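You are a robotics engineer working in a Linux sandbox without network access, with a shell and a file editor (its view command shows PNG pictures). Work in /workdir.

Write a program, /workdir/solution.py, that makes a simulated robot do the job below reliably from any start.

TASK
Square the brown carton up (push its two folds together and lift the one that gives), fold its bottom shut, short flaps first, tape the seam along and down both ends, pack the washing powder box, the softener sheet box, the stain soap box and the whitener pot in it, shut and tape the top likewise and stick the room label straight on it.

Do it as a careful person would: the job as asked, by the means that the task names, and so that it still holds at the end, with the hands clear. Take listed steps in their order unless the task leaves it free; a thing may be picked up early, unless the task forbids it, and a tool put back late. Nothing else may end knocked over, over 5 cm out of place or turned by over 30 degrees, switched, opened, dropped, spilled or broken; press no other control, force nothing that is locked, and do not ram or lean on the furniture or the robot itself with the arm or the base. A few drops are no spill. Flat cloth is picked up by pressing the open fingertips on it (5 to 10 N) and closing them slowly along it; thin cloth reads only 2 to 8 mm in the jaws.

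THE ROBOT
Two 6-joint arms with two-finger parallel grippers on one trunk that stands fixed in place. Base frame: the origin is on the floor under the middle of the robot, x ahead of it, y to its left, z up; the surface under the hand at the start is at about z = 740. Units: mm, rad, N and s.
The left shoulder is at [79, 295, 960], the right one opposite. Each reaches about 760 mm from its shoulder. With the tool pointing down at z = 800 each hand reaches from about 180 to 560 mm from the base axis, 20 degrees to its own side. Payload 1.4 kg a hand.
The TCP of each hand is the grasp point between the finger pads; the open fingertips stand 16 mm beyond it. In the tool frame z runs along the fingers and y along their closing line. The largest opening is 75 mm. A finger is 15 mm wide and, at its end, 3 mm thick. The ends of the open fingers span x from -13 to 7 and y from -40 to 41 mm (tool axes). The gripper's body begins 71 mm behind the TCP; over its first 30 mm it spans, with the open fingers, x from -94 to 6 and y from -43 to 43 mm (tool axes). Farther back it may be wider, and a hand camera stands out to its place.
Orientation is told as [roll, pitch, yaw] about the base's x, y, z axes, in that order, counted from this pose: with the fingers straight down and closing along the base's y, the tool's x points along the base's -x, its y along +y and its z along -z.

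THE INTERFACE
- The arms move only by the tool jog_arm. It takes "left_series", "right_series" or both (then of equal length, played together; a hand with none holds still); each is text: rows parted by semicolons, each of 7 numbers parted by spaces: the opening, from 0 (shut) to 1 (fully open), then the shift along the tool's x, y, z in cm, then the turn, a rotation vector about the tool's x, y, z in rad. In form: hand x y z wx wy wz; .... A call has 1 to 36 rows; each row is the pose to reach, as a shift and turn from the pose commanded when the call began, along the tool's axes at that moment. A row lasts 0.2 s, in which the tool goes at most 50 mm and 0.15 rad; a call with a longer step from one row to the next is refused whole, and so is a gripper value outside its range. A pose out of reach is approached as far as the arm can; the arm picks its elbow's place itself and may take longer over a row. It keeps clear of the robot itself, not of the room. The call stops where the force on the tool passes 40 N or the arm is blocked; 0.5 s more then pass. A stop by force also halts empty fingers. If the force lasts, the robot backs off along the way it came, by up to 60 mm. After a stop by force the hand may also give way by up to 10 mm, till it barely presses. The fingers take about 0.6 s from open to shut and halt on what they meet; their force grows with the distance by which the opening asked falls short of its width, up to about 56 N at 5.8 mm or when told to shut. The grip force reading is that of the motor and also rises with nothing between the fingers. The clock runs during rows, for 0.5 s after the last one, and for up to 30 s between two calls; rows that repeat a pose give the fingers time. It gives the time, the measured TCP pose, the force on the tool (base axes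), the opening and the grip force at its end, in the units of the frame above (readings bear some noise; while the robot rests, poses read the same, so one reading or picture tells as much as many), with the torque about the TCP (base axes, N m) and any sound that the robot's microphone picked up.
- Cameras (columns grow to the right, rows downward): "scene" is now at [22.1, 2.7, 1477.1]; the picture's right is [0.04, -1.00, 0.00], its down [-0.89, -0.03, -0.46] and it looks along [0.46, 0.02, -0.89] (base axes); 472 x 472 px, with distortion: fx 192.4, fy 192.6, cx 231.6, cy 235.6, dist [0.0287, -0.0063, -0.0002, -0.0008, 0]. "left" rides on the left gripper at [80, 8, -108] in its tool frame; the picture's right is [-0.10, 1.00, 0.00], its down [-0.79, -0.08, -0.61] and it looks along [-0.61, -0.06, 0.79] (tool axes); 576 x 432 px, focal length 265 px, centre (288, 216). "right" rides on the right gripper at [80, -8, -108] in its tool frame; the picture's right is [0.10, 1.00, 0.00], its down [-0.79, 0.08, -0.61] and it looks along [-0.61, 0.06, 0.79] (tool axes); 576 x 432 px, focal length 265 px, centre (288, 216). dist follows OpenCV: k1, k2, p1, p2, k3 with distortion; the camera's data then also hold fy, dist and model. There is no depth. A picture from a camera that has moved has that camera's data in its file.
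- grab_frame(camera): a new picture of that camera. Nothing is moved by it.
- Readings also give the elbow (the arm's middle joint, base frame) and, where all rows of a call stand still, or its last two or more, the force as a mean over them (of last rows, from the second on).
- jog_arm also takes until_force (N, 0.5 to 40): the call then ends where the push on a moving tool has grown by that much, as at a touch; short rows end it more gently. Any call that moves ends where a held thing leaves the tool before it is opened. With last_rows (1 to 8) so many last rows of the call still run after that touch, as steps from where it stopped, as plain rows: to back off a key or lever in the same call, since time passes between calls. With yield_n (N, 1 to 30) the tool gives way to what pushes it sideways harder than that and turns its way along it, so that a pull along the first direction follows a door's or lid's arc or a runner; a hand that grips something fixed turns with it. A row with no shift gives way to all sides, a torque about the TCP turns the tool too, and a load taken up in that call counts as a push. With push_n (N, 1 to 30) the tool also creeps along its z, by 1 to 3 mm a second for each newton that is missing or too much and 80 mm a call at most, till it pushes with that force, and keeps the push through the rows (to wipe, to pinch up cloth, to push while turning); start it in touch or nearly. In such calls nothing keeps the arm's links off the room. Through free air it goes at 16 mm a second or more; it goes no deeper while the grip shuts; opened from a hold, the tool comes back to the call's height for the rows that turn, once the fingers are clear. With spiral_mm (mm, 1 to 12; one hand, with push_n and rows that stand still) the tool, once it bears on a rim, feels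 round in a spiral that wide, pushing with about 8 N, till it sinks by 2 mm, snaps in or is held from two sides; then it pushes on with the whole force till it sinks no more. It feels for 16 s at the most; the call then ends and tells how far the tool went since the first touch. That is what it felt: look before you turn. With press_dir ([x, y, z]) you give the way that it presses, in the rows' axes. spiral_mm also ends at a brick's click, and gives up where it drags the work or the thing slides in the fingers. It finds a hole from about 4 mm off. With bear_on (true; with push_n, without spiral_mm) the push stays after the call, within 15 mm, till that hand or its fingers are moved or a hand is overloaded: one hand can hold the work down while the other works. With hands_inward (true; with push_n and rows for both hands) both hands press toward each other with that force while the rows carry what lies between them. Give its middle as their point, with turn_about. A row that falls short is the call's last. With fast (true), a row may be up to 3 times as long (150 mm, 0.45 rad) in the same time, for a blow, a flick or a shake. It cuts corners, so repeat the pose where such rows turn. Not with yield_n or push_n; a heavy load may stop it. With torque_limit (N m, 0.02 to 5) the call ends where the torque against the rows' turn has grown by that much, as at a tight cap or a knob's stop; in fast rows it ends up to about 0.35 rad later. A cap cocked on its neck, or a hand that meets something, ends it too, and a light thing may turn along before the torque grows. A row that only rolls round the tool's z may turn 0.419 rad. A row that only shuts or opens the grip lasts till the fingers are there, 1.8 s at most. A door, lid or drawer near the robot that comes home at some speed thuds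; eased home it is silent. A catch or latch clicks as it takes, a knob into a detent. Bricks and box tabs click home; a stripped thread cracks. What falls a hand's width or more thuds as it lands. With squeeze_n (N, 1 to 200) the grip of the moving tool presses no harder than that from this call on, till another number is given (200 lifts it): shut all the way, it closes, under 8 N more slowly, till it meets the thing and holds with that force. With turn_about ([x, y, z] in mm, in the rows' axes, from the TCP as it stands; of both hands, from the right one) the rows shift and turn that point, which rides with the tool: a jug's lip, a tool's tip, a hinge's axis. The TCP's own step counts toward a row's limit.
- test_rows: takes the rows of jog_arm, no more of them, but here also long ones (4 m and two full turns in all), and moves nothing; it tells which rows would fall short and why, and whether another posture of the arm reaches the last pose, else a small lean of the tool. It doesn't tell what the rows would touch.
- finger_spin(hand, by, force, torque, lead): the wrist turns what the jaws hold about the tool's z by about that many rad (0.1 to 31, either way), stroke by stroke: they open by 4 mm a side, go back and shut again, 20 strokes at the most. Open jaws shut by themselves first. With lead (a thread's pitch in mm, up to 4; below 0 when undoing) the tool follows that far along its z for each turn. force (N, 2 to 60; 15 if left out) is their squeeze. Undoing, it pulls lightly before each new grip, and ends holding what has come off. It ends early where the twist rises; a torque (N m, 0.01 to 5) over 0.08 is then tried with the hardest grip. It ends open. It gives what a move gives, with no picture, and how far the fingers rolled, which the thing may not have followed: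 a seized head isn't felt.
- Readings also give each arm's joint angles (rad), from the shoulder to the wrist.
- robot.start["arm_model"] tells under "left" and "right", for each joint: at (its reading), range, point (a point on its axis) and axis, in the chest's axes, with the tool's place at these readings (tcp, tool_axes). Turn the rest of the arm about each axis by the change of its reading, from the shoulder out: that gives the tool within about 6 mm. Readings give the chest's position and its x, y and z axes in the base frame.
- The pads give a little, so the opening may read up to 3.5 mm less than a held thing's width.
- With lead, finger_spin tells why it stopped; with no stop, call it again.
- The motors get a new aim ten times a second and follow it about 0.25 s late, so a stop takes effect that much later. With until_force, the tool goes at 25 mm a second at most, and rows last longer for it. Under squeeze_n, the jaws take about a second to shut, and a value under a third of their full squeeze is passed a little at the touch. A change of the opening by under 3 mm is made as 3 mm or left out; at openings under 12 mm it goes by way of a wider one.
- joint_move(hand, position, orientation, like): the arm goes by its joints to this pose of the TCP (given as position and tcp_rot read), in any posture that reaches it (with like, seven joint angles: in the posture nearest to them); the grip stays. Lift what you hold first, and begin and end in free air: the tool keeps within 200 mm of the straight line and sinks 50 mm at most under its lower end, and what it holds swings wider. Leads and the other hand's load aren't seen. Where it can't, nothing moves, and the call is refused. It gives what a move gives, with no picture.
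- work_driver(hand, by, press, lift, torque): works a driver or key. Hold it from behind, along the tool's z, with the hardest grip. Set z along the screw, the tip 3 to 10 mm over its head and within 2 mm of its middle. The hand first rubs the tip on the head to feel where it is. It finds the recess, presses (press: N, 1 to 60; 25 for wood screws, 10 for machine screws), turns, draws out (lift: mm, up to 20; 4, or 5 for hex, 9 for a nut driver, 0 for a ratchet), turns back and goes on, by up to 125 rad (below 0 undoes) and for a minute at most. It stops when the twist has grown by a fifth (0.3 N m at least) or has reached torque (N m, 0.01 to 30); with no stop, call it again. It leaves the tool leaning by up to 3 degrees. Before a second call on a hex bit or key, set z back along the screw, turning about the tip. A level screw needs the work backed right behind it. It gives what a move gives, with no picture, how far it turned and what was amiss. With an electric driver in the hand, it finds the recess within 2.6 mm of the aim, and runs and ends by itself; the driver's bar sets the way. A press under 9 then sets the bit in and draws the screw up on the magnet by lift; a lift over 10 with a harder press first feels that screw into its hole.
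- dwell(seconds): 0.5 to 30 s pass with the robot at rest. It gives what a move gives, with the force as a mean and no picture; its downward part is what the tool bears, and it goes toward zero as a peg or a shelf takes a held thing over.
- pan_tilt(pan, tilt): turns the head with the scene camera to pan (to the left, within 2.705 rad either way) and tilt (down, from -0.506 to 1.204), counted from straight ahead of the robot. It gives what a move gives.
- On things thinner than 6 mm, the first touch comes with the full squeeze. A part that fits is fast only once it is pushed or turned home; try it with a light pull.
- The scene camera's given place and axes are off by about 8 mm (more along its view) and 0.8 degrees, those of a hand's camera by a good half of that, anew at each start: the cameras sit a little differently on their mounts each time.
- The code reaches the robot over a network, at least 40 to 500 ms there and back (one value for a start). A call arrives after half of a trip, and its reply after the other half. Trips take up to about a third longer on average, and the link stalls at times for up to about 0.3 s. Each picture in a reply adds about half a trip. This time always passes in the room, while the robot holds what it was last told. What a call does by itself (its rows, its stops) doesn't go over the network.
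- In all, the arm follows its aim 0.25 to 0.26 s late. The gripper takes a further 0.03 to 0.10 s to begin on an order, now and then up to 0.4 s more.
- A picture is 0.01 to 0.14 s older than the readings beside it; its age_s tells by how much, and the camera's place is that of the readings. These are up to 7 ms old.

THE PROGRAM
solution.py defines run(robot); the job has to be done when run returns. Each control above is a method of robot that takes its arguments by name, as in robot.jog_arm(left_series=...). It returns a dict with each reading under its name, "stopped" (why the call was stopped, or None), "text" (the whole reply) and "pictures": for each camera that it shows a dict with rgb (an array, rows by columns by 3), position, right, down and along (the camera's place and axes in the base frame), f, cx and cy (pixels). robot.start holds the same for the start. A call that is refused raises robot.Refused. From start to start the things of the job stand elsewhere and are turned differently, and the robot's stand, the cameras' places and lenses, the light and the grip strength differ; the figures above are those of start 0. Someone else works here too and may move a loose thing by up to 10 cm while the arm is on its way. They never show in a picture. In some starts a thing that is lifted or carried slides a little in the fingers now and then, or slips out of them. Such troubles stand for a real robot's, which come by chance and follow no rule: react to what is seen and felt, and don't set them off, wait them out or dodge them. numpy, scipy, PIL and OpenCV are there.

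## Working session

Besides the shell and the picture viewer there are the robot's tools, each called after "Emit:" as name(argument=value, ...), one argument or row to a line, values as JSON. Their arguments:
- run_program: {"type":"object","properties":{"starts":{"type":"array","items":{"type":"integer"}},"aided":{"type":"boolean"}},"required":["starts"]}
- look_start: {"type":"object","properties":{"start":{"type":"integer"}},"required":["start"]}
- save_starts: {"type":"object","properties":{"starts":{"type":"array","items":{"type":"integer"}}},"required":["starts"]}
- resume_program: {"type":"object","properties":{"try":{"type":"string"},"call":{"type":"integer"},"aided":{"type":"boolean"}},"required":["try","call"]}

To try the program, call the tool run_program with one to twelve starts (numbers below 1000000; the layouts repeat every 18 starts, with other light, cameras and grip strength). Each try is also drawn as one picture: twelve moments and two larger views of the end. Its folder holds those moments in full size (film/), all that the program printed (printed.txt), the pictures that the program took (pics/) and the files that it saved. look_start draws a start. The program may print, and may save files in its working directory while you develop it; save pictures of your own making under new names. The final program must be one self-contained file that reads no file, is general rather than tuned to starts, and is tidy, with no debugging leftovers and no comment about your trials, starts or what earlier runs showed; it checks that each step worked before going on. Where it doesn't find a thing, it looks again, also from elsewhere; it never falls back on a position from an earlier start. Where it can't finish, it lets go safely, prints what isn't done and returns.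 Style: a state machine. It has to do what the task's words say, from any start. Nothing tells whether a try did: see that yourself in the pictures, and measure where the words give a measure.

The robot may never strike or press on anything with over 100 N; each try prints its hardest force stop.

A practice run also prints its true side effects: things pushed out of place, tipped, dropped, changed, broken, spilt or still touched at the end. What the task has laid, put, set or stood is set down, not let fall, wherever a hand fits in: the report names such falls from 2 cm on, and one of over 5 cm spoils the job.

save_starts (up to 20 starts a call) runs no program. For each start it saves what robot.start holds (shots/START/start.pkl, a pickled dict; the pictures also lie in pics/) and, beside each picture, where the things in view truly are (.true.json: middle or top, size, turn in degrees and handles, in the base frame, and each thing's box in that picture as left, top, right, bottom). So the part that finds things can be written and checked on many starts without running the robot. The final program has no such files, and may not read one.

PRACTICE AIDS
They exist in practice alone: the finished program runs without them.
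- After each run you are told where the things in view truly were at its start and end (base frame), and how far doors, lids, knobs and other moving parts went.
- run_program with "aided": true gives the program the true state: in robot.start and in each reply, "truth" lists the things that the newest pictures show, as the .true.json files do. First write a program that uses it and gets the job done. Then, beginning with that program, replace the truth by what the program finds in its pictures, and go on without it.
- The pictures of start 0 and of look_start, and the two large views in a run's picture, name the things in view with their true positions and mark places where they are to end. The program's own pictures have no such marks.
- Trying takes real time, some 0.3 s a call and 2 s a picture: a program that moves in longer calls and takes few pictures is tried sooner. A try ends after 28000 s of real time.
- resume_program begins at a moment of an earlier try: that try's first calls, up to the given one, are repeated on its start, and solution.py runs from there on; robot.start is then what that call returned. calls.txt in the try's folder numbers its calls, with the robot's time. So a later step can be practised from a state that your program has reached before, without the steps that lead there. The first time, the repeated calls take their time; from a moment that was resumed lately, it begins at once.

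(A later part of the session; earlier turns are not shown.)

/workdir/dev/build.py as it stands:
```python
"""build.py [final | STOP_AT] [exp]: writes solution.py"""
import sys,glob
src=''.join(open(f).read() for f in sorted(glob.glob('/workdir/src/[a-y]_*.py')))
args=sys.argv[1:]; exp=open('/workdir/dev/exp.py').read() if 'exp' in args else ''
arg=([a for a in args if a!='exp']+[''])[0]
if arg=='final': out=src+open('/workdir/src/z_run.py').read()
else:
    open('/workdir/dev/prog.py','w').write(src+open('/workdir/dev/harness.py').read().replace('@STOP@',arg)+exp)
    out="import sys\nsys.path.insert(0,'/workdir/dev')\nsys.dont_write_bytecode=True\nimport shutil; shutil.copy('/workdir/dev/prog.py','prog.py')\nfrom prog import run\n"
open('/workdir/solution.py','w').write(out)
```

```bash
cd /workdir && cat dev/harness.py && cat src/y_recover.py src/z_run.py src/h_label.py && python dev/build.py && ls -la dev/prog.py
```

```text
# ================================================================ practice harness
import glob, os, pickle, sys, time, traceback
np.set_printoptions(precision=1, suppress=True, linewidth=220)
DRY = bool(os.environ.get('DRY'))
STOP_AT = os.environ.get('STOP_AT') or '@STOP@'
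LOG = None
def log(*a):
    print(*a, file=LOG, flush=True)
class Dev:
    loud = not os.environ.get('FROM')
    n = 0; truth = []; pics = 0; job = None; clock = 0; reply = None; step = ''; data = []
def T(name):
    for t in Dev.truth:
        if t['name'] in (name, 'brown carton ' + name): return t
def carton_text():
    o = []; head = ''
    for t in Dev.truth:
        n = t['name']
        if n.startswith('brown carton ') and 'now' in t:
            k = ''.join(w[0] if w != 'bottom' else 'B' for w in n.split()[2:]); v = t['now']
            if k == 'bw': k, v = 'lw', 180 - v
            if k == 'rw': k = 'lw'
            if abs(v) > 2.5 and not any(x.startswith(k + '=') for x in o): o.append('%s=%d' % (k, v))
    f, b, l, r = T('brown carton'), T('back wall'), T('left wall'), T('right wall')
    if f and b: head = 'mid(%d,%d,%d)' % tuple((vec(*f['centre']) + vec(*b['centre'])) / 2)
    elif l and r: head = 'mid(%d,%d,%d)' % tuple((vec(*l['centre']) + vec(*r['centre'])) / 2)
    else: head = ' '.join('%s(%d,%d,%d)' % (k, *t['centre']) for k, t in zip('FBLR', (f, b, l, r)) if t)
    if f: head += ' y%d t%d' % (f['yaw'], f['tilt'])
    return head + ' ' + ' '.join(sorted(o))
def true_gun(model):
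    t = T('red tape gun')
    if not t or 'handles' not in t: return None
    from scipy.optimize import least_squares
    c, h = vec(*t['centre']), vec(*t['handles'][0])
    def f(w):
        R = from_rotvec(w) @ model.R
        return np.r_[c + R @ vec(-93, -17.5, 0) - h, 2 * (np.degrees(np.arccos(np.clip(R[2, 2], -1, 1))) - t['tilt']), w * 3]
    return Aim(c, from_rotvec(least_squares(f, np.zeros(3)).x) @ model.R)
def ints(v): return str(np.round(v).astype(int).tolist()).replace(' ', '')
def pushed(arm, point):
    places, axes, p, R = chain(arm.side, arm.q + arm.offset); now = Aim(p, R)
    tau = STIFFNESS * (joints_for(arm.side, *arm.sent)[0] - arm.q - arm.friction * arm.way) - (axes * np.cross(now.at(arm.weight_at) - places, arm.weight * UP)).sum(1) / 1000
    J = np.cross(axes, now.at(point) - places) / 1000; w = 1 / (STIFFNESS * arm.friction)
    return np.linalg.lstsq(np.vstack([J * w[:, None], np.eye(3) / 10]), np.r_[tau * w, 0, 0, 0], rcond=None)[0]
def gun_text():
    job = Dev.job; arm = job.right; g = arm.now().carry(job.hold); t = true_gun(g); C = job.carton; a = arm.aim.carry(job.hold)
    loc = lambda p: (p - C.centre) @ C.R - LID * UP
    s = 'G%s b%.0f roll%.0f f%s' % (ints(job.roller_now()), np.degrees(np.arctan2(-g.R[2, 0], g.R[2, 1])), -np.degrees(np.arcsin((t or g).R[2, 2])), ints(pushed(arm, job.hold.at(ROLLER)) @ C.R))
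    if t: s += ' true%s' % ints(loc(t.at(ROLLER)))
    return s
def caller():
    for f in traceback.extract_stack()[::-1]:
        if f.name in vars(Job) and f.name not in ('steer',) and not f.name.startswith('_'): return '%s:%d' % (f.name[:9], f.lineno)
    return 'exp'
_call = Rig.call
def call(self, control, **a):
    r = _call(self, control, **a); Dev.n += 1
    if 'truth' in r: Dev.truth = r['truth']
    if 'left_position' in r: Dev.reply = {k: v for k, v in r.items() if k not in ('pictures', 'truth')}; Dev.clock = r.get('clock', 0)
    extra = [l[:140] for l in r['text'].split('\n') if not l.startswith(('stops so far', 'clock', 'left_', 'right_', 'left joints', 'right joints', 'chest', 'head'))]
    if control == 'jog_arm' and not DRY: Dev.pending = True
    Dev.last = control, [h for h in self.arms if h + '_series' in a], extra
    if control != 'jog_arm' and control != 'grab_frame' and not DRY: log(Dev.n, caller(), control, a.get('camera', ''), carton_text() if control == 'dwell' else '')
    elif extra and not DRY: log('  #', Dev.n, extra)
    return r
Rig.call = call
_play = Rig.play
def play(self, steps):
    if DRY: dry_check(self, steps)
    try: _play(self, steps)
    finally:
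        if not DRY:
            for h in steps[0]:
                a = self.arms[h]; Dev.data.append((Dev.n, caller(), h, joints_for(a.side, *a.sent)[0], a.q.copy(), a.way.copy(), a.friction.copy(), a.aim.load.copy(), a.weight, a.force.copy(), len(steps)))
        if not DRY and not caller().startswith(('calibrate', 'park', 'stand_bac')):
            o = []
            for h in steps[0]:
                arm = self.arms[h]; n, a = arm.now(), arm.aim
                o.append('%s%s e%s r%.0f w%.0f F%.0f' % (h[0], np.round(n.at(TIP)).astype(int).tolist(), np.round(n.at(TIP) - a.at(TIP)).astype(int).tolist(), np.degrees(norm(to_rotvec(n.R @ a.R.T))), arm.width, norm(arm.force)))
            if Dev.job.hold is not None and 'right' in steps[0]: o[-1 if list(steps[0])[-1] == 'right' else 0] = gun_text()
            log(Dev.n, caller(), *[x.replace(', ', ',') for x in o], carton_text())
Rig.play = play
def dry_check(rig, steps):
    job = Dev.job; o = []
    for h in steps[0]:
        arm = rig.arms[h]; m = [joints_for(arm.side, s[h].p, s[h].R)[1] for s in steps]; r = [min((b.distance(B[:, :3]) - B[:, 3]).min() for b in rig.fixed) for B in (arm.balls(s[h]) for s in steps)]
        if min(m) < .06: i = int(np.argmin(m)); o.append('%s ik %.2f@%d/%d %s' % (h[0], min(m), i, len(m), np.round(joints_for(arm.side, steps[i][h].p, steps[i][h].R)[0], 2).tolist()))
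        if min(r) < 10: o.append('%s room %d' % (h[0], min(r)))
        if job.carton and os.environ.get('BOX'):
            r = [min((b.distance(B[:, :3]) - B[:, 3]).min() for b in job.carton.panels()[6:]) for B in (arm.balls(s[h]) for s in steps)]
            if min(r) < 10: o.append('%s box %d' % (h[0], min(r)))
    cur = {h: a.aim for h, a in rig.arms.items()}
    aa = min(ball_gap(*(rig.arms[h].balls({**cur, **s}[h]) for h in cur)) for s in steps[::2] + steps[-1:])
    if aa < 55: o.append('arms %d' % aa)
    if o and Dev.loud: print('   ', caller(), '; '.join(o))
_snap = Rig.snap
def snap(self, camera):
    v = _snap(self, camera)
    if not DRY:
        w = copy.copy(v); w.rgb = v.rgb.astype(np.uint8)
        pickle.dump((w, Dev.truth, {h: a.now() for h, a in self.arms.items()}, Dev.job.carton, Dev.job.hold), open('view_%03d_%s.pkl' % (Dev.n, camera), 'wb'))
    return v
Rig.snap = snap
_plan = Rig.plan
def plan(self, goals, blocks):
    r = _plan(self, goals, blocks)
    if r[0] < 0: (print if DRY else log)('    plan', caller(), list(goals), 'spare %.0f' % r[0])
    return r
Rig.plan = plan
_fit = fit_outlines
def fit_outlines(scene, guess, *a, **k):
    if DRY: return Fit(np.array(guess, float), 100, 100)
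    f = _fit(scene, guess, *a, **k); Dev.pics += 1; ims = []
    for view, faces, _ in scene(f.x)[:3]:
        im = cv2.resize(view.rgb[..., ::-1].astype(np.uint8), None, fx=2, fy=2, interpolation=cv2.INTER_CUBIC); P = view.project(np.vstack(faces)) * 2 + .5
        for q in faces: cv2.polylines(im, [np.int32((view.project(q) * 2 + .5) * 8)], True, (0, 255, 0), 1, cv2.LINE_AA, 3)
        c = np.clip((P.min(0) + P.max(0)) / 2, 0, im.shape[1::-1]); r = int(np.clip(np.ptp(P, axis=0).max() / 2 + 40, 110, 500))
        ims.append(cv2.resize(cv2.getRectSubPix(im, (2 * r, 2 * r), tuple(map(float, c))), (400, 400), interpolation=cv2.INTER_AREA))
    cv2.imwrite('fit_%03d_%02d_%s.jpg' % (Dev.n, Dev.pics, caller().split(':')[0]), np.hstack(ims))
    log('   fit', caller(), f.x[:33], f.matched, '/', f.expected, carton_text()); return f
_see = Job.see_carton
def see_carton(self, *a, **k):
    c, f = _see(self, *a, **k)
    if not DRY: log('   seen', c.centre, 'yaw %.1f corner %.1f' % (heading(c.R[:, 1]) - 90, c.corner), ints(c.upper), goods_text() if self.packed else '')
    return c, f
Job.see_carton = see_carton
def goods_text(): return ' '.join('%s%s%s' % (t['name'][:4], ints(vec(*t['centre'])), 'y%dt%d' % (t['yaw'], t.get('tilt', 0))) for t in Dev.truth if t['name'] in [g.name for g in GOODS])
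_sg = Job.see_good
def see_good(self, view, good):
    x = _sg(self, view, good); t = T(good.name); log('   good', good.name[:4], x, t and (t['centre'], t['yaw'])); return x
Job.see_good = see_good
def signature(r): return np.r_[r['clock'], r['left_joint angles'], r['right_joint angles']]
def run(robot):
    global LOG
    LOG = open('log.txt', 'w'); job = Dev.job = Job(robot); name = 'get_ready'; Dev.truth = robot.start.get('truth', [])
    if robot.start.get('clock', 0) > 1:
        sig = signature(robot.start); found = []
        for f in glob.glob('/workdir/runs/*/ck_*.sig'):
            s = np.loadtxt(f); found.append((abs(s - sig)[1:].max() + abs(s - sig)[0] / 100, -os.path.getmtime(f), f))
        d, _, f = min(found); print('resume', f[14:], round(d, 3))
        name, Dev.n, state, rig = pickle.load(open(f[:-4] + '.pkl', 'rb')); rig['robot'] = robot
        job.rig.__dict__.update(rig); state = {k: v for k, v in state.items() if k in vars(job)}; job.__dict__.update(state); [(a.read(robot.start), a.__dict__.setdefault('extra', np.zeros(3)), a.__dict__.setdefault('work_point', None)) for a in job.rig.arms.values()]; job.left, job.right = job.rig.left, job.rig.right
        if isinstance(job.rig.heard, list): job.rig.heard = Counter(); name = {'tape_seam': 'tape_far_end'}.get(name, name)
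    step = getattr(job, {'pack': 'pick_good'}.get(name, name)); t0 = time.time(); marks = []
    while step and step.__name__ != STOP_AT:
        Dev.loud |= step.__name__ == os.environ.get('FROM')
        log('==', Dev.n, step.__name__, 'clock %.0f' % Dev.clock); marks.append('%s@%d' % (step.__name__, Dev.n))
        try: step = job.advance(step) if hasattr(job, 'advance') else step()
        except Trouble as t: print('TROUBLE', Dev.n, step.__name__, t, carton_text()); log('TROUBLE', t); break
        if step and Dev.reply and not DRY:
            f = 'ck_%03d_%s' % (Dev.n, step.__name__); np.savetxt(f + '.sig', signature(Dev.reply))
            pickle.dump((step.__name__, Dev.n, {k: v for k, v in vars(job).items() if k not in ('rig', 'left', 'right', 'brace')}, {k: v for k, v in vars(job.rig).items() if k != 'robot'}), open(f + '.pkl', 'wb'))
    if not DRY: pickle.dump(Dev.data, open('data.pkl', 'wb'))
    print(' '.join(marks), 'end@%d' % Dev.n, 'clock %.0f real %.0f' % (Dev.clock, time.time() - t0), carton_text())

    # ------------------------------------------------------------ trouble

    def advance(self, step):
        """Do a step and give the next one. After trouble, that is one from which the job can be taken up again."""
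        remedies = {self.take_gun: self.retake_gun, self.pick_good: self.pick_again}
        try:
            return step()
        except Trouble as trouble:
            print(f'{step.__name__}: {trouble}')
            self.tries[step.__name__] += 1
            if self.tries[step.__name__] > 5 or step not in remedies:
                raise
            return remedies[step]

    def retake_gun(self):
        self.let_go_of_gun()
        return self.take_gun

    def pick_again(self):
        self.left.carry()
        self.rig.move(rows=3, left=replace(self.left.now(), gap=OPEN))
        self.rig.move(left=self.left.aim.shifted(max(0, TABLE + 130 - self.left.aim.p[2]) * UP))
        self.places[GOODS[len(self.packed)]] = None
        return self.pick_good

def run(robot):
    job = Job(robot)
    step = job.get_ready
    while step:
        step = step()

    # ------------------------------------------------------------ the label

    @staticmethod
    def see_label(view):
        """The label on its feeder in a picture from above: x, y and yaw, or None."""
        places = grid(range(350, 820, 7), range(-640, -100, 7), [LABEL_LEVEL])
        likeness = {yaw: label_likeness(view, places, yaw) for yaw in range(-42, 43, 7)}
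        yaw = max(likeness, key=lambda turn: likeness[turn].max())
        guess = np.r_[places[likeness[yaw].argmax(), :2], yaw]
        fit = fit_outlines(lambda x: label_scene([view], lying_label(*x)), guess, (6, 6, 5), (3, 3, 3))
        return fit.x if likeness[yaw].max() > 0.12 and fit.good(0.5, 6) else None
-rw-r--r-- 1 agent agent 106557 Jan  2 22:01 dev/prog.py
```

Emit:
run_program(
  starts=[1,4,9,16],
  aided=true,
)

```text
start 1: the program ran to its end; ended at 506 s after 269 calls; force stops 0; side effects: none; picture: runs/116_start1/film.png
truly, at the start (base frame, mm): washing powder box middle [496.0, 240.0, 760.0], turned -41.0 degrees; brown carton inside top [380.0, -67.0, 818.0], turned -83.0 degrees; softener sheet box middle [551.0, 305.0, 757.0], turned -41.0 degrees; stain soap box middle [577.0, 402.0, 757.0], turned -41.0 degrees; whitener pot middle [643.0, 346.0, 764.0], turned -41.0 degrees; room label middle [680.0, -435.0, 815.0], turned -94.0 degrees; brown carton left bottom flap middle [336.0, -37.0, 748.0], turned to 0.0 degrees (shut 90.0, open 0.0); brown carton front bottom flap middle [337.0, -72.0, 742.0], turned to 0.0 degrees (shut 90.0, open 0.0); brown carton left wall middle [418.0, -27.0, 748.0], turned to 2.0 degrees (shut 90.0, open 0.0); brown carton back bottom flap middle [355.0, -221.0, 751.0], turned to 0.0 degrees (shut 90.0, open 0.0); brown carton back wall middle [441.0, -210.0, 751.0], turned to 178.0 degrees (shut 90.0, open 0.0); brown carton left top flap middle [499.0, -16.0, 748.0], turned to 0.0 degrees (shut 90.0, open 0.0); brown carton front top flap middle [508.0, -50.0, 742.0], turned to 0.0 degrees (shut 90.0, open 0.0); brown carton back top flap middle [527.0, -199.0, 751.0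], turned to 0.0 degrees (shut 90.0, open 0.0); goods tray middle [553.0, 307.0, 746.0], turned -41.0 degrees; red tape gun middle [457.0, -474.0, 769.0], turned 4.0 degrees
truly, at the end (base frame, mm): brown carton middle [440.0, 49.0, 790.0], turned -5.0 degrees; washing powder box middle [496.0, 240.0, 760.0], turned -41.0 degrees; brown carton inside top [433.0, -27.0, 748.0], turned -5.0 degrees; softener sheet box middle [551.0, 305.0, 757.0], turned -41.0 degrees; whitener pot middle [643.0, 346.0, 764.0], turned -41.0 degrees; room label middle [680.0, -435.0, 815.0], turned -94.0 degrees; red tape gun middle [410.0, -467.0, 769.0], turned 49.0 degrees; brown carton back top flap middle [431.0, -104.0, 876.0], turned to 1.1 degrees (shut 90.0, open 0.0); brown carton front top flap middle [440.0, 49.0, 876.0], turned to -0.5 degrees (shut 90.0, open 0.0); brown carton back wall middle [431.0, -104.0, 790.0], turned to 91.6 degrees (shut 90.0, open 0.0); goods tray middle [553.0, 307.0, 746.0], turned -41.0 degrees; brown carton left top flap middle [325.0, -18.0, 872.0], turned to 1.4 degrees (shut 90.0, open 0.0); brown carton left wall middle [324.0, -18.0, 790.0], turned to 88.4 degrees (shut 90.0, open 0.0); brown carton back bottom flap middle [434.0, -66.0, 742.0], turned to 90.4 degrees (shut 90.0, open 0.0); brown carton front bottom flap middle [437.0, 11.0, 742.0], turned to 90.4 degrees (shut 90.0, open 0.0); brown carton right top flap middle [547.0, -37.0, 872.0], turned to 0.4 degrees (shut 90.0, open 0.0)
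truly, parts that move: brown carton left bottom flap turns from 90 (shut) to 0 (open) degrees: 0 at the start, -18.7 to 150.2 on the way, 91 at the end; brown carton front bottom flap turns from 90 (shut) to 0 (open) degrees: 0 at the start, -14.3 to 90.5 on the way, 90.4 at the end; brown carton left wall turns from 90 (shut) to 0 (open) degrees: 2 at the start, 2 to 135 on the way, 88.4 at the end; brown carton back bottom flap turns from 90 (shut) to 0 (open) degrees: 0 at the start, -2.7 to 90.5 on the way, 90.4 at the end; brown carton back wall turns from 90 (shut) to 0 (open) degrees: 178 at the start, 45 to 178 on the way, 91.6 at the end; brown carton left top flap turns from 90 (shut) to 0 (open) degrees: 0 at the start, 0 to 1.4 on the way, 1.4 at the end; brown carton front top flap turns from 90 (shut) to 0 (open) degrees: 0 at the start, -3.5 to 2.6 on the way, -0.5 at the end; brown carton back top flap turns from 90 (shut) to 0 (open) degrees: 0 at the start, -0.1 to 2 on the way, 1.1 at the end
tip_over: the carton did not turn over
TROUBLE 269 tip_over the carton did not turn over mid(435,-27,790) y-5 t90 bBf=90 fBf=90 lw=88
get_ready@0 calibrate@5 place_flat@38 open_carton@55 stand_up@79 square_up@86 fold_short_flaps@96 fold_long_flaps@139 take_gun@154 tape_far_end@173 tape_seam@195 tape_near_end@224 lay_gun_down@241 tip_over@247 end@269 clock 506 real 615 mid(435,-27,790) y-5 t90 bBf=90 fBf=90 lw=88

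start 4: the program ran to its end; ended at 836 s after 481 calls; force stops 0; side effects: kit carton left top is still touched; picture: runs/116_start4/film.png
truly, at the start (base frame, mm): brown carton middle [338.0, -48.0, 742.0], turned -110.0 degrees; washing powder box middle [328.0, 229.0, 760.0], turned 9.0 degrees; brown carton inside top [299.0, -34.0, 818.0], turned -110.0 degrees; softener sheet box middle [315.0, 313.0, 757.0], turned 9.0 degrees; stain soap box middle [259.0, 397.0, 757.0], turned 9.0 degrees; whitener pot middle [344.0, 410.0, 764.0], turned 9.0 degrees; room label middle [580.0, -457.0, 815.0], turned -79.0 degrees; brown carton left wall middle [350.0, -15.0, 748.0], turned to 2.0 degrees (shut 90.0, open 0.0); brown carton back wall middle [287.0, -189.0, 751.0], turned to 178.0 degrees (shut 90.0, open 0.0); brown carton front bottom flap middle [257.0, -19.0, 742.0], turned to 0.0 degrees (shut 90.0, open 0.0); brown carton left bottom flap middle [273.0, 13.0, 748.0], turned to 0.0 degrees (shut 90.0, open 0.0); brown carton front top flap middle [419.0, -78.0, 742.0], turned to 0.0 degrees (shut 90.0, open 0.0); brown carton left top flap middle [428.0, -43.0, 748.0], turned to 0.0 degrees (shut 90.0, open 0.0); brown carton back bottom flap middle [206.0, -160.0, 751.0], turned to 0.0 degrees (shut 90.0, open 0.0); brown carton back top flap middle [368.0, -219.0, 751.0], turned to 0.0 degrees (shut 90.0, open 0.0); goods tray middle [315.0, 316.0, 746.0], turned 9.0 degrees
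truly, at the end (base frame, mm): brown carton middle [456.0, 94.0, 790.0], turned -24.0 degrees; washing powder box middle [433.0, 59.0, 763.0], turned -27.0 degrees; softener sheet box middle [398.0, -4.0, 759.0], turned -24.0 degrees; stain soap box middle [402.0, -3.0, 785.0], turned 66.0 degrees; whitener pot middle [428.0, 60.0, 799.0], turned 5.0 degrees; room label middle [580.0, -457.0, 815.0], turned -79.0 degrees; brown carton left top flap middle [359.0, 54.0, 845.0], turned to 73.1 degrees (shut 90.0, open 0.0); brown carton left wall middle [325.0, 68.0, 790.0], turned to 87.5 degrees (shut 90.0, open 0.0); brown carton back wall middle [399.0, -49.0, 790.0], turned to 92.5 degrees (shut 90.0, open 0.0); brown carton left bottom flap middle [361.0, 54.0, 745.0], turned to 89.7 degrees (shut 90.0, open 0.0); brown carton back top flap middle [400.0, -48.0, 876.0], turned to 1.5 degrees (shut 90.0, open 0.0); brown carton front top flap middle [456.0, 94.0, 876.0], turned to -1.0 degrees (shut 90.0, open 0.0); brown carton back bottom flap middle [415.0, -14.0, 742.0], turned to 90.0 degrees (shut 90.0, open 0.0); brown carton front bottom flap middle [440.0, 59.0, 742.0], turned to 90.0 degrees (shut 90.0, open 0.0); brown carton right top flap middle [494.0, -9.0, 836.0], turned to 87.2 degrees (shut 90.0, open 0.0); brown carton right bottom flap middle [494.0, -9.0, 745.0], turned to 89.7 degrees (shut 90.0, open 0.0)
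truly, parts that move: brown carton left wall turns from 90 (shut) to 0 (open) degrees: 2 at the start, 2 to 135 on the way, 87.5 at the end; brown carton back wall turns from 90 (shut) to 0 (open) degrees: 178 at the start, 45 to 178 on the way, 92.5 at the end; brown carton front bottom flap turns from 90 (shut) to 0 (open) degrees: 0 at the start, -13.3 to 90.6 on the way, 90 at the end; brown carton left bottom flap turns from 90 (shut) to 0 (open) degrees: 0 at the start, -18 to 157.1 on the way, 89.7 at the end; brown carton front top flap turns from 90 (shut) to 0 (open) degrees: 0 at the start, -1 to 2 on the way, -1 at the end; brown carton left top flap turns from 90 (shut) to 0 (open) degrees: 0 at the start, -100.5 to 100.1 on the way, 73.1 at the end; brown carton back bottom flap turns from 90 (shut) to 0 (open) degrees: 0 at the start, -2.6 to 90.6 on the way, 90 at the end; brown carton back top flap turns from 90 (shut) to 0 (open) degrees: 0 at the start, 0 to 9.1 on the way, 1.5 at the end
pick_good: the washing powder box is not in the hand
pick_good: the softener sheet box is not in the hand
fold_long_top_flaps: something is in the way of a hand
TROUBLE 481 fold_long_top_flaps something is in the way of a hand mid(427,22,790) y-24 t90 bBf=90 fBf=90 lBf=89 ltf=73 lw=87 rBf=89 rtf=87
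get_ready@0 calibrate@5 place_flat@40 open_carton@49 stand_up@73 square_up@80 fold_short_flaps@90 fold_long_flaps@134 take_gun@147 tape_far_end@168 tape_seam@190 tape_near_end@218 lay_gun_down@235 tip_over@241 turn_upright@263 bend_near_flap_out@270 pick_good@288 pick_again@300 pick_good@302 stow_good@312 pick_good@325 pick_again@335 pick_good@337 stow_good@349 pick_good@362 stow_good@371 pick_good@383 stow_good@392 shut_top@405 fold_short_top_flaps@414 fold_long_top_flaps@459 end@481 clock 836 real 1081 mid(427,22,790) y-24 t90 bBf=90 fBf=90 lBf=89 ltf=73 lw=87 rBf=89 rtf=87

start 9: the program ran to its end; ended at 794 s after 445 calls; force stops 0; side effects: none; picture: runs/116_start9/film.png
truly, at the start (base frame, mm): brown carton middle [299.0, 5.0, 742.0], turned -90.0 degrees; washing powder box middle [227.0, 293.0, 760.0], turned -71.0 degrees; brown carton inside top [257.0, 5.0, 818.0], turned -90.0 degrees; softener sheet box middle [307.0, 320.0, 757.0], turned -71.0 degrees; stain soap box middle [379.0, 390.0, 757.0], turned -71.0 degrees; whitener pot middle [407.0, 309.0, 764.0], turned -71.0 degrees; room label middle [519.0, -370.0, 815.0], turned -90.0 degrees; brown carton left wall middle [299.0, 40.0, 748.0], turned to 2.0 degrees (shut 90.0, open 0.0); brown carton left bottom flap middle [217.0, 40.0, 748.0], turned to 0.0 degrees (shut 90.0, open 0.0); brown carton front bottom flap middle [213.0, 5.0, 742.0], turned to 0.0 degrees (shut 90.0, open 0.0); brown carton left top flap middle [382.0, 40.0, 748.0], turned to 0.0 degrees (shut 90.0, open 0.0); brown carton front top flap middle [386.0, 5.0, 742.0], turned to 0.0 degrees (shut 90.0, open 0.0); brown carton back wall middle [299.0, -145.0, 751.0], turned to 178.0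 degrees (shut 90.0, open 0.0); brown carton back bottom flap middle [213.0, -145.0, 751.0], turned to 0.0 degrees (shut 90.0, open 0.0); brown carton back top flap middle [386.0, -145.0, 751.0], turned to 0.0 degrees (shut 90.0, open 0.0); goods tray middle [310.0, 321.0, 746.0], turned -71.0 degrees
truly, at the end (base frame, mm): brown carton middle [414.0, 54.0, 790.0], turned -22.0 degrees; washing powder box middle [389.0, 19.0, 763.0], turned -23.0 degrees; brown carton inside top [385.0, -17.0, 748.0], turned -22.0 degrees; softener sheet box middle [369.0, -46.0, 760.0], turned -21.0 degrees; stain soap box middle [359.0, -41.0, 786.0], turned -112.0 degrees; whitener pot middle [390.0, 18.0, 799.0], turned -72.0 degrees; room label middle [519.0, -370.0, 815.0], turned -90.0 degrees; brown carton left top flap middle [315.0, 12.0, 852.0], turned to 61.4 degrees (shut 90.0, open 0.0); brown carton back top flap middle [360.0, -90.0, 876.0], turned to 0.8 degrees (shut 90.0, open 0.0); brown carton left wall middle [283.0, 23.0, 790.0], turned to 88.3 degrees (shut 90.0, open 0.0); brown carton front top flap middle [414.0, 54.0, 876.0], turned to -0.4 degrees (shut 90.0, open 0.0); brown carton back wall middle [360.0, -90.0, 790.0], turned to 91.7 degrees (shut 90.0, open 0.0); brown carton left bottom flap middle [319.0, 10.0, 746.0], turned to 89.8 degrees (shut 90.0, open 0.0); brown carton right top flap middle [455.0, -47.0, 836.0], turned to 87.2 degrees (shut 90.0, open 0.0); brown carton back bottom flap middle [374.0, -55.0, 742.0], turned to 90.1 degrees (shut 90.0, open 0.0); brown carton front bottom flap middle [399.0, 18.0, 742.0], turned to 90.1 degrees (shut 90.0, open 0.0)
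truly, parts that move: brown carton left wall turns from 90 (shut) to 0 (open) degrees: 2 at the start, 2 to 135 on the way, 88.3 at the end; brown carton left bottom flap turns from 90 (shut) to 0 (open) degrees: 0 at the start, -19.2 to 148.4 on the way, 89.8 at the end; brown carton front bottom flap turns from 90 (shut) to 0 (open) degrees: 0 at the start, -14.7 to 90.4 on the way, 90.1 at the end; brown carton left top flap turns from 90 (shut) to 0 (open) degrees: 0 at the start, -100.6 to 105.2 on the way, 61.4 at the end; brown carton front top flap turns from 90 (shut) to 0 (open) degrees: 0 at the start, -0.4 to 1.8 on the way, -0.4 at the end; brown carton back wall turns from 90 (shut) to 0 (open) degrees: 178 at the start, 45 to 178 on the way, 91.7 at the end; brown carton back bottom flap turns from 90 (shut) to 0 (open) degrees: 0 at the start, -2.2 to 90.5 on the way, 90.1 at the end; brown carton back top flap turns from 90 (shut) to 0 (open) degrees: 0 at the start, 0 to 2.6 on the way, 0.8 at the end
fold_long_top_flaps: something is in the way of a hand
TROUBLE 445 fold_long_top_flaps something is in the way of a hand mid(387,-18,790) y-22 t90 bBf=90 fBf=90 lBf=89 ltf=61 lw=88 rtf=87
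get_ready@0 calibrate@6 place_flat@40 open_carton@56 stand_up@80 square_up@87 fold_short_flaps@97 fold_long_flaps@143 take_gun@156 tape_far_end@180 tape_seam@201 tape_near_end@229 lay_gun_down@243 tip_over@249 turn_upright@271 bend_near_flap_out@278 pick_good@296 stow_good@308 pick_good@320 stow_good@329 pick_good@341 stow_good@351 pick_good@364 stow_good@373 shut_top@385 fold_short_top_flaps@394 fold_long_top_flaps@438 end@445 clock 794 real 1002 mid(387,-18,790) y-22 t90 bBf=90 fBf=90 lBf=89 ltf=61 lw=88 rtf=87

start 16: the program ran to its end; ended at 783 s after 441 calls; force stops 0; side effects: none; picture: runs/116_start16/film.png
truly, at the start (base frame, mm): brown carton middle [456.0, -47.0, 742.0], turned -105.0 degrees; washing powder box middle [554.0, 195.0, 760.0], turned 40.0 degrees; brown carton inside top [415.0, -36.0, 818.0], turned -105.0 degrees; softener sheet box middle [499.0, 261.0, 757.0], turned 40.0 degrees; stain soap box middle [408.0, 303.0, 757.0], turned 40.0 degrees; whitener pot middle [474.0, 358.0, 764.0], turned 40.0 degrees; room label middle [721.0, -442.0, 815.0], turned -113.0 degrees; brown carton back bottom flap middle [333.0, -169.0, 751.0], turned to 0.0 degrees (shut 90.0, open 0.0); brown carton front bottom flap middle [373.0, -25.0, 742.0], turned to 0.0 degrees (shut 90.0, open 0.0); brown carton left bottom flap middle [385.0, 8.0, 748.0], turned to 0.0 degrees (shut 90.0, open 0.0); brown carton back wall middle [417.0, -192.0, 751.0], turned to 178.0 degrees (shut 90.0, open 0.0); brown carton left wall middle [465.0, -13.0, 748.0], turned to 2.0 degrees (shut 90.0, open 0.0); brown carton back top flap middle [500.0, -214.0, 751.0], turned to 0.0 degrees (shut 90.0, open 0.0); brown carton front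 top flap middle [539.0, -70.0, 742.0], turned to 0.0 degrees (shut 90.0, open 0.0); brown carton left top flap middle [545.0, -35.0, 748.0], turned to 0.0 degrees (shut 90.0, open 0.0); goods tray middle [497.0, 263.0, 746.0], turned 40.0 degrees
truly, at the end (base frame, mm): brown carton middle [407.0, 52.0, 790.0], turned -19.0 degrees; washing powder box middle [386.0, 15.0, 763.0], turned -19.0 degrees; brown carton inside top [383.0, -20.0, 748.0], turned -19.0 degrees; softener sheet box middle [372.0, -37.0, 760.0], turned -18.0 degrees; stain soap box middle [354.0, -47.0, 786.0], turned 73.0 degrees; whitener pot middle [378.0, 17.0, 799.0], turned 40.0 degrees; room label middle [721.0, -442.0, 815.0], turned -113.0 degrees; brown carton back top flap middle [364.0, -95.0, 876.0], turned to 0.5 degrees (shut 90.0, open 0.0); brown carton left top flap middle [311.0, 6.0, 854.0], turned to 58.5 degrees (shut 90.0, open 0.0); brown carton front top flap middle [407.0, 52.0, 876.0], turned to 0.4 degrees (shut 90.0, open 0.0); brown carton back wall middle [364.0, -95.0, 790.0], turned to 92.6 degrees (shut 90.0, open 0.0); brown carton left wall middle [280.0, 15.0, 790.0], turned to 87.4 degrees (shut 90.0, open 0.0); brown carton back bottom flap middle [376.0, -59.0, 742.0], turned to 90.1 degrees (shut 90.0, open 0.0); brown carton left bottom flap middle [316.0, 4.0, 745.0], turned to 89.8 degrees (shut 90.0, open 0.0); brown carton right top flap middle [455.0, -47.0, 833.0], turned to 91.4 degrees (shut 90.0, open 0.0); brown carton front bottom flap middle [395.0, 16.0, 742.0], turned to 90.1 degrees (shut 90.0, open 0.0)
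truly, parts that move: brown carton back bottom flap turns from 90 (shut) to 0 (open) degrees: 0 at the start, -1.3 to 90.4 on the way, 90.1 at the end; brown carton front bottom flap turns from 90 (shut) to 0 (open) degrees: 0 at the start, -13.7 to 90.4 on the way, 90.1 at the end; brown carton left bottom flap turns from 90 (shut) to 0 (open) degrees: 0 at the start, -18.8 to 157.3 on the way, 89.8 at the end; brown carton back wall turns from 90 (shut) to 0 (open) degrees: 178 at the start, 45 to 178 on the way, 92.6 at the end; brown carton left wall turns from 90 (shut) to 0 (open) degrees: 2 at the start, 2 to 135 on the way, 87.4 at the end; brown carton back top flap turns from 90 (shut) to 0 (open) degrees: 0 at the start, 0 to 3.7 on the way, 0.5 at the end; brown carton front top flap turns from 90 (shut) to 0 (open) degrees: 0 at the start, -2.7 to 2 on the way, 0.4 at the end; brown carton left top flap turns from 90 (shut) to 0 (open) degrees: 0 at the start, -100 to 100.1 on the way, 58.5 at the end
fold_long_top_flaps: something is in the way of a hand
TROUBLE 441 fold_long_top_flaps something is in the way of a hand mid(385,-21,790) y-19 t90 bBf=90 fBf=90 lBf=89 ltf=58 lw=87 rtf=91
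get_ready@0 calibrate@5 place_flat@39 open_carton@55 stand_up@79 square_up@86 fold_short_flaps@96 fold_long_flaps@143 take_gun@157 tape_far_end@179 tape_seam@200 tape_near_end@229 lay_gun_down@246 tip_over@252 turn_upright@274 bend_near_flap_out@281 pick_good@298 stow_good@308 pick_good@321 stow_good@328 pick_good@340 stow_good@349 pick_good@362 stow_good@369 shut_top@382 fold_short_top_flaps@391 fold_long_top_flaps@434 end@441 clock 783 real 988 mid(385,-21,790) y-19 t90 bBf=90 fBf=90 lBf=89 ltf=58 lw=87 rtf=91
```

```bash
cd /workdir && cat src/e_tape.py src/f_turn.py
```

```text
    # ------------------------------------------------------------ the tape gun

    def see_gun(self, views, guess, spread):
        fit = fit_outlines(lambda x: gun_scene(views, lying_gun(*x)), guess, spread,
                           (5, 3, 3) if views[0].from_above else (30, 20, 12, 8, 5, 3))
        return fit.x if fit.good(0.2, 18) else None

    def find_gun(self):
        """Where the gun lies on its side: x, y and yaw."""
        view = self.rig.snap('scene')
        guesses = []
        for points in view.patches(ORANGE, GUN_LEVEL + 24, 3000)[:3]:
            hub = (points.min(0) + points.max(0)) / 2
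            guesses += [np.r_[(hub - rz(yaw) @ HUB)[:2] + (x, y), yaw]
                        for x, y, yaw in grid((-20, 0, 20), (-20, 0, 20), range(-180, 180, 10))]
        if guesses:
            best = best_overlap(lambda x: gun_scene([view], lying_gun(*x))[:1], guesses)
            found = self.see_gun([view], best, (15, 15, 8))
            if found is not None:
                return found
        raise Trouble('the tape gun is not to be seen')

    def grip_gun(self, place, grip):
        """Close the right hand on the gun's handle; gives where the gun lies."""
        rig = self.rig
        above = lying_gun(*place).carry(grip).shifted(75 * UP, gap=OPEN)
        rig.travel(self.blocks(), right=above)
        place = self.see_gun([rig.snap('right')], place, (15, 15, 6))
        if place is None:
            raise Trouble('the tape gun is not where it was')
        aim = replace(lying_gun(*place).carry(grip), gap=60)
        rig.move(pace=25, hold=0, right=aim.shifted(25 * UP))
        rig.follow(2, right=[aim])
        rig.move(rows=4, right=replace(self.right.aim, gap=PINCH))
        if not 18 < self.right.width < 27:
            raise Trouble('the right hand missed the handle')
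        return place

    def let_go_of_gun(self):
        self.right.carry()
        self.hold = None
        aim = replace(self.right.now(), gap=60)
        self.rig.move(rows=3, hold=0, right=aim)
        self.rig.move(pace=25, right=aim.shifted(100 * UP))

    def drag_gun(self, place, goal):
        """Slide and turn the gun on the table."""
        place = self.grip_gun(place, DRAG_GRIP)
        grip = lying_gun(*place).inverse().carry(replace(self.right.now(), gap=PINCH))
        way = [lying_gun(*(place + (goal - place) * t)).carry(grip) for t in np.linspace(0, 1, 9)[1:]]
        self.rig.move(pace=20, hold=0, right=way)
        self.rig.follow(2, right=way[-1:])
        self.let_go_of_gun()

    def see_hold(self, lifted=True):
        """Find how the gun sits in the right hand: how deep while it lies flat, how it has turned when lifted."""
        view, hand = self.rig.snap('right'), self.right.now()
        before = self.hold if lifted else WORK_GRIP.inverse()

        def slid(x):
            turn = from_rotvec(np.radians(x[3:]))
            return before.carry(Aim(HANDLE - turn @ HANDLE + x[:3], turn))

        fit = fit_outlines(lambda x: gun_scene([view], hand.carry(slid(x))), np.zeros(6),
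                           (4, 1, 0.7, 1, 2.5, 2) if lifted else (10, 1, 6, 1, 0.4, 2), (45, 30, 20, 12, 8, 5, 3))
        if not fit.good(0.3, 15):
            raise Trouble('the gun sits badly in the hand')
        self.hold = hold = slid(fit.x)
        self.right.carry(hold.p + GUN_POINTS @ hold.R.T, GUN_WEIGHT, hold.at(20 * EX), hold.at(ROLLER))

    def off_feeder(self, place, overhang=0):
        """How far the gun, lying at a place, is from the label's feeder."""
        if self.label is None:
            return 100
        gun = lying_gun(*place)
        return feeder_block(lying_label(*self.label), overhang).distance(gun.p + GUN_POINTS @ gun.R.T).min()

    def lifting_room(self, place):
        return min(self.off_feeder(place, 30) - 10,
                   self.right.room(lying_gun(*place).carry(WORK_GRIP), self.rig.fixed))

    def rest_for_gun(self):
        """A place to which the gun can be slid, turned so that the wrist can roll it round the carton."""
        home = self.gun_home
        wish = np.clip(home[:2], (330, -470), (390, -430))

        def turned(x, y, more):
            return vec(x, y, heading(vec(x - 80, y + 245)) + 85 + more)

        def cost(option):
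            place = turned(*option)
            way = min(self.off_feeder(home + (place - home) * t) for t in (0.1, 0.2, 0.35, 0.5, 0.7))
            lacks = vec(min(25, self.off_feeder(home)) - way, 32 - self.lifting_room(place),
                        22 - self.right.room(lying_gun(*place).carry(DRAG_GRIP), self.rig.fixed))
            return norm(place[:2] - wish) + abs(option[2]) + 8 * np.maximum(lacks, 0).sum()

        return turned(*min(grid(range(270, 400, 20), range(-510, -360, 20), (-12, 0, 12)), key=cost))

    def take_gun(self):
        """Pick up the gun, after sliding it to where that can be done."""
        rig = self.rig
        self.park('right')
        place = self.find_gun()
        if self.gun_home is None:
            self.gun_home = place
            self.gun_rest = self.rest_for_gun()
        if self.lifting_room(place) < 20:
            self.drag_gun(place, self.gun_rest)
            place = self.gun_rest
        self.grip_gun(place, WORK_GRIP)
        self.see_hold(lifted=False)
        rig.move(pace=20, right=self.right.aim.shifted(110 * UP))
        self.check_gun()
        return self.tape_far_end

    def check_gun(self):
        if self.right.width < 15:
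            raise Trouble('the gun slipped out of the hand')

    def lay_gun_down(self):
        rig = self.rig
        aim = replace(lying_gun(*self.gun_rest).carry(self.hold.inverse()), gap=PINCH)
        rig.travel(self.blocks(), right=aim.shifted(100 * UP))
        rig.move(pace=20, hold=0, right=aim.shifted(20 * UP))
        rig.move(rows=4, right=replace(aim, load=np.r_[-5 * UP, 0, 0, 0]))
        self.let_go_of_gun()
        return self.return_gun if self.packed else self.tip_over

    def return_gun(self):
        """Slide the gun back to its place, stopping a little short if the feeder is close."""
        short = np.clip(24 - self.off_feeder(self.gun_home), 0, 18)
        self.drag_gun(self.gun_rest, self.gun_home - short * EX)
        return None

    # ------------------------------------------------------------ taping

    def roller_at(self, place, push=np.zeros(3), tilt=None):
        """The gun with its roller's axis at a place given from the middle of the seam."""
        carton, (x, _, z) = self.carton, place
        if tilt is None:
            tilt = np.interp(x, (-124, -100, 50, 110, 124), (36, 39, 70, 76, 82)) + max(0, -z) / 10 * (x > 0)
        R, push = carton.R @ ry(tilt) @ rx(90), carton.R @ push
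        lever = R @ (ROLLER - HANDLE)
        self.give = np.cross(np.cross(lever, push), lever) / 1000 / GRIP_STIFFNESS
        return put(carton.at(*(place + LID * UP + self.roller_shift)) + self.give, R @ self.hold.R.T, PINCH, push,
                   self.hold.at(ROLLER))

    def roller_now(self):
        place = self.right.now().at(self.hold.at(ROLLER)) - self.give
        return (place - self.carton.centre) @ self.carton.R - LID * UP - self.roller_shift

    def steer(self, place, push=np.zeros(3), tilt=None, rows=2):
        """One step with the gun, while the left hand takes up its push along the seam."""
        aims, rips = dict(right=self.roller_at(place, push, tilt)), self.rig.heard['rip']
        if self.brace:
            aims['left'] = self.brace(-0.8 * push[0])
            self.left.extra = np.zeros(3)
        self.rig.track(rows=rows, pressing=True, **aims)
        self.check_gun()
        now = self.roller_now()
        if self.rig.heard['rip'] > rips:
            self.laid = now
        return now

    def hover(self, *places):
        """Take the roller through the air."""
        for place in places:
            now = self.steer(vec(*place))
        for _ in range(2):
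            if norm(now - places[-1]) > 5:
                now = self.steer(vec(*places[-1]))

    def press_on(self, place, inward):
        self.steer(place, 2.5 * inward)
        self.laid = self.steer(place, TAPE_PRESS * inward, rows=3)
        return self.laid

    def ease(self, back):
        """Take the load off the roller where it is."""
        self.right.extra = np.zeros(3)
        return self.steer(self.roller_now() + 3 * back, rows=5)

    def roll(self, end, inward):
        """Roll tape on up to the end. It is heard as it goes down; where it is not, the roller is off the seam."""
        way, sidesteps = np.cross(EY, inward), [10, -20, 30, -40]
        left = (end - self.roller_now()) @ way
        for _ in range(40):
            left = max(0, left - (22 if left > 45 else 11))
            now = self.steer(end - left * way, TAPE_PRESS * inward + 1.2 * way)
            if self.rig.heard['snap']:
                raise Trouble('the tape tore')
            if (now - end) @ inward > 25:
                return now
            if (now - self.laid) @ way > 29:
                if not sidesteps:
                    raise Trouble('the tape does not stick')
                left = (end - self.laid) @ way
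                self.ease(-way)
                self.roller_shift[1] += sidesteps.pop(0)
                self.hover(end - left * way - 7 * inward)
                self.press_on(end - left * way, inward)
            elif (now - end) @ way > -4:
                return now
        raise Trouble('the roller does not get on')

    def sight_past_gun(self):
        view, gun = self.rig.snap('scene'), self.right.now().carry(self.hold)
        view.hide([gun.p + GUN_POINTS @ gun.R.T], 3)
        carton, fit = self.see_carton([view], self.carton, (8, 2, 1, 0.01))
        if fit.good(0.4):
            self.carton = carton

    def astride(self, z, gap=38, down=0, ahead=0):
        """The left fingers on both long flaps at the near end."""
        carton = self.carton
        return put(carton.at(-78, 0, LID + z), pointing(carton.yaw - 12 * bool(self.packed), 52), gap,
                   carton.R @ vec(ahead, 0, -down))

    def behind(self, z, down=0, ahead=0):
        """The left fingers on the seam at the far end."""
        carton = self.carton
        return put(carton.at(70, 0, LID + z), pointing(carton.yaw - 75, 50), CLOSED, carton.R @ vec(ahead, 0, -down))

    def tape_far_end(self):
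        """Hold the long flaps shut and roll tape up the far end."""
        rig, self.roller_shift = self.rig, np.zeros(3)
        rig.travel(self.blocks(), right=self.roller_at(vec(50, 0, 75)))
        self.see_hold()
        rig.travel(self.blocks(), left=self.astride(80, 60))
        rig.follow(1, left=[self.astride(*station) for station in ((45, 60), (30, 56, 4), (15, 44, 9), (0, 38, 15))],
                   pressing=True)
        self.carton = replace(self.carton, upper=(90, 90, 90, 90))
        rig.move(hold=0, right=[self.roller_at(vec(END + 24, 0, 30), tilt=74), self.roller_at(vec(END + 24, 0, -20))])
        self.hover((END + 18, 0, -50), (END + 10, 0, -50))
        rig.heard.clear()
        self.brace = lambda ahead: self.astride(0, 38, 15, ahead)
        self.press_on(vec(END, 0, -54), -EX)
        self.roller_shift[0] += np.clip(self.roll(vec(END, 0, -13), -EX)[0] - END, -15, 15)
        self.ease(-UP)
        self.brace = None
        return self.tape_seam

    def tape_seam(self):
        """Roll the tape along the seam, while the left hand changes over to behind the gun."""
        rig = self.rig
        self.hover((END + 5, 0, 2), (END, 0, 18), (100, 0, 19))
        self.roller_shift[2] += np.clip(self.press_on(vec(100, 0, 12), -UP)[2] - 12, -15, 15)
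        self.roll(vec(50, 0, 12), -UP)
        rig.move(rows=3, left=[self.astride(0), self.astride(35)])
        rig.move(left=self.astride(45).shifted(190 * EY))
        self.stand_back('left')
        self.roller_shift[2] += self.roll(vec(-66, 0, 12), -UP)[2] - 12
        self.sight_past_gun()
        rig.travel(self.blocks(), left=self.behind(50))
        rig.follow(1, left=[self.behind(15), self.behind(0, 15)], pressing=True)
        now = self.roll(vec(-98, 0, 12), -UP)
        self.roller_shift[2] += np.clip(now[2] - 12, -6, 6)
        return self.tape_near_end

    def tape_near_end(self):
        """Roll the tape down the near end, and tip the gun forward to cut it."""
        rig = self.rig
        if self.ease(EX)[2] > 0:
            self.hover((-END + 8, 0, 18), (-END - 6, 0, 8), (-END - 7, 0, -13))
        else:
            self.hover((-END - 7, 0, -13))
        self.brace = lambda ahead: self.behind(0, 15, ahead)
        self.press_on(vec(-END, 0, -13), EX)
        self.roll(vec(-END, 0, -54), EX)
        for tilt in range(44, 75, 5):
            self.steer(vec(-END, 0, -54), TAPE_PRESS * EX, tilt)
            if rig.heard['snap']:
                break
        self.right.extra = np.zeros(3)
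        self.steer(vec(-END - 3, 0, -50), tilt=tilt, rows=4)
        self.brace = None
        rig.move(hold=0, right=[self.roller_at(vec(-END - 18, 0, -40), tilt=60),
                                self.roller_at(vec(-END - 18, 0, 45), tilt=65)])
        rig.move(left=[self.behind(0), self.behind(60)])
        self.stand_back('left')
        if not rig.heard['snap']:
            raise Trouble('the tape was not cut')
        return self.lay_gun_down

    # ------------------------------------------------------------ turning the carton over

    def look_at_carton(self, skew=0.01):
        view = self.rig.snap('scene')
        carton, fit = self.see_carton([view], self.carton, (20, 20, 10, 0.01 if self.packed else skew),
                                      grid((-30, 0, 30), (-30, 0, 30), (-12, 0, 12), [0]))
        if not fit.good(0.35):
            raise Trouble('the carton is not as it should be')
        self.carton = carton
        return view

    def clamp(self, place, yaw, out=0, force=0):
        """The shut fingers of both hands on the long walls. They only hold there if they are nearly level."""
        aims = {}
        for name, arm in self.rig.arms.items():
            side = rz(yaw) @ EY * arm.side
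            R = rz(yaw) @ ry(-60) @ frame(vec(0, -arm.side * cos(24), -sin(24)), UP) @ rz(10 * arm.side)
            aims[name] = put(place + side * (SHORT / 2 + 6 + out), R, CLOSED, -force * side)
        return aims

    def tip_over(self):
        """Lift the carton's near end between both hands, and roll it over its far flap onto its far end."""
        rig = self.rig
        self.park('right')
        self.look_at_carton()
        axle, yaw = vec(-55, 0, -2), self.carton.yaw
        start, edge = self.carton.at(*axle), vec(LONG / 2 + CARD, 0, TABLE - STANDING)
        goal = vec(430, self.spot[1], TABLE + edge[0])
        foot = goal + ry(90) @ edge

        def rolled(angle, lift):
            return self.clamp(foot + ry(angle) @ (axle - edge) + lift * UP, -3, 0, CLAMP_FORCE)

        rig.travel(self.blocks(), **self.clamp(start + 70 * UP, yaw, 60))
        rig.move(hold=0, **self.clamp(start, yaw, 30))
        rig.follow(1, **{name: [aim] for name, aim in self.clamp(start, yaw, 10).items()})
        for aims in (*(self.clamp(start + rise * UP, yaw, 0, CLAMP_FORCE) for rise in (0, 30, 60, 80, 100)),
                     rolled(58, 14), rolled(50, 6), *(rolled(angle, -5) for angle in (54, 63, 72, 81, 90))):
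            rig.track(rows=4, pressing=True, **aims)
        end = foot + ry(90) @ (axle - edge)
        rig.move(rows=4, hold=0, **self.clamp(end, -3, 5))
        rig.move(rows=3, hold=0, **self.clamp(end + 10 * UP, -3, 70))
        self.carton = Carton(goal, rz(-3) @ ry(-90), lower=(90, 90, 90, 90))
        self.stand_back()
        view = self.look_at_carton()
        mouth, top = (self.carton.centre + grid(*axes) @ self.carton.R.T
                      for axes in (((65, 80), (-40, 0, 40), [HEIGHT / 2 + FLAP]), ([LONG / 2], (-50, 50), (0, 50, 100))))
        if view.light(mouth) > 0.6 * view.light(top):
            raise Trouble('the carton did not turn over')
        return self.turn_upright

    def turn_upright(self):
        """Take the carton by its upper flap and set it down on its taped bottom."""
        rig, tube = self.rig, self.carton
        self.take_upper_flap(tube)
        place = self.free_place(vec(420, -20), (10, 40), [(-140, -115, 125, 115)])
        upright = replace(tube, centre=vec(*place, TABLE + LID), R=rz(-15))
        self.swing_up(tube, replace(upright, centre=upright.centre + 35 * UP))
        rig.move(pace=15, right=self.flap_pinch(upright, PINCH))
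        self.carton = upright
        self.look_at_carton()
        return self.bend_near_flap_out

    def bend_near_flap_out(self):
        """Bend the near flap outward, so that the hand's camera has room over the carton."""
        rig = self.rig
        rig.travel(self.blocks(), left=self.over_flap(NEAR, 35, 105, CLOSED, -8))
        rig.move(left=self.over_flap(NEAR, 30, 56, CLOSED, -8), hold=0)
        way = [self.over_flap(NEAR, inward, up, CLOSED, -8, 6, -force) for inward, up, force in
               ((8, 56, 0), (-10, 55, 2), (-26, 49, 3), (-39, 39, 4), (-49, 24, 4), (-54, 6, 4), (-54, -12, 4))]
        rig.follow(left=way, right=self.resisting(self.right, way), repeats=1)
        rig.wait(3)
        rig.move(pace=25, left=[self.over_flap(NEAR, -45, 35, CLOSED, -8), self.over_flap(NEAR, -20, 105, CLOSED, -8)])
        self.carton = replace(self.carton, upper=(-55, 0, 0, 0))
        self.let_go_of_flap()
        self.park('right')
        self.look_into_carton()
        if self.carton.upper[NEAR] > -35:
            raise Trouble('the near flap sprang back')
        return self.pick_good
```

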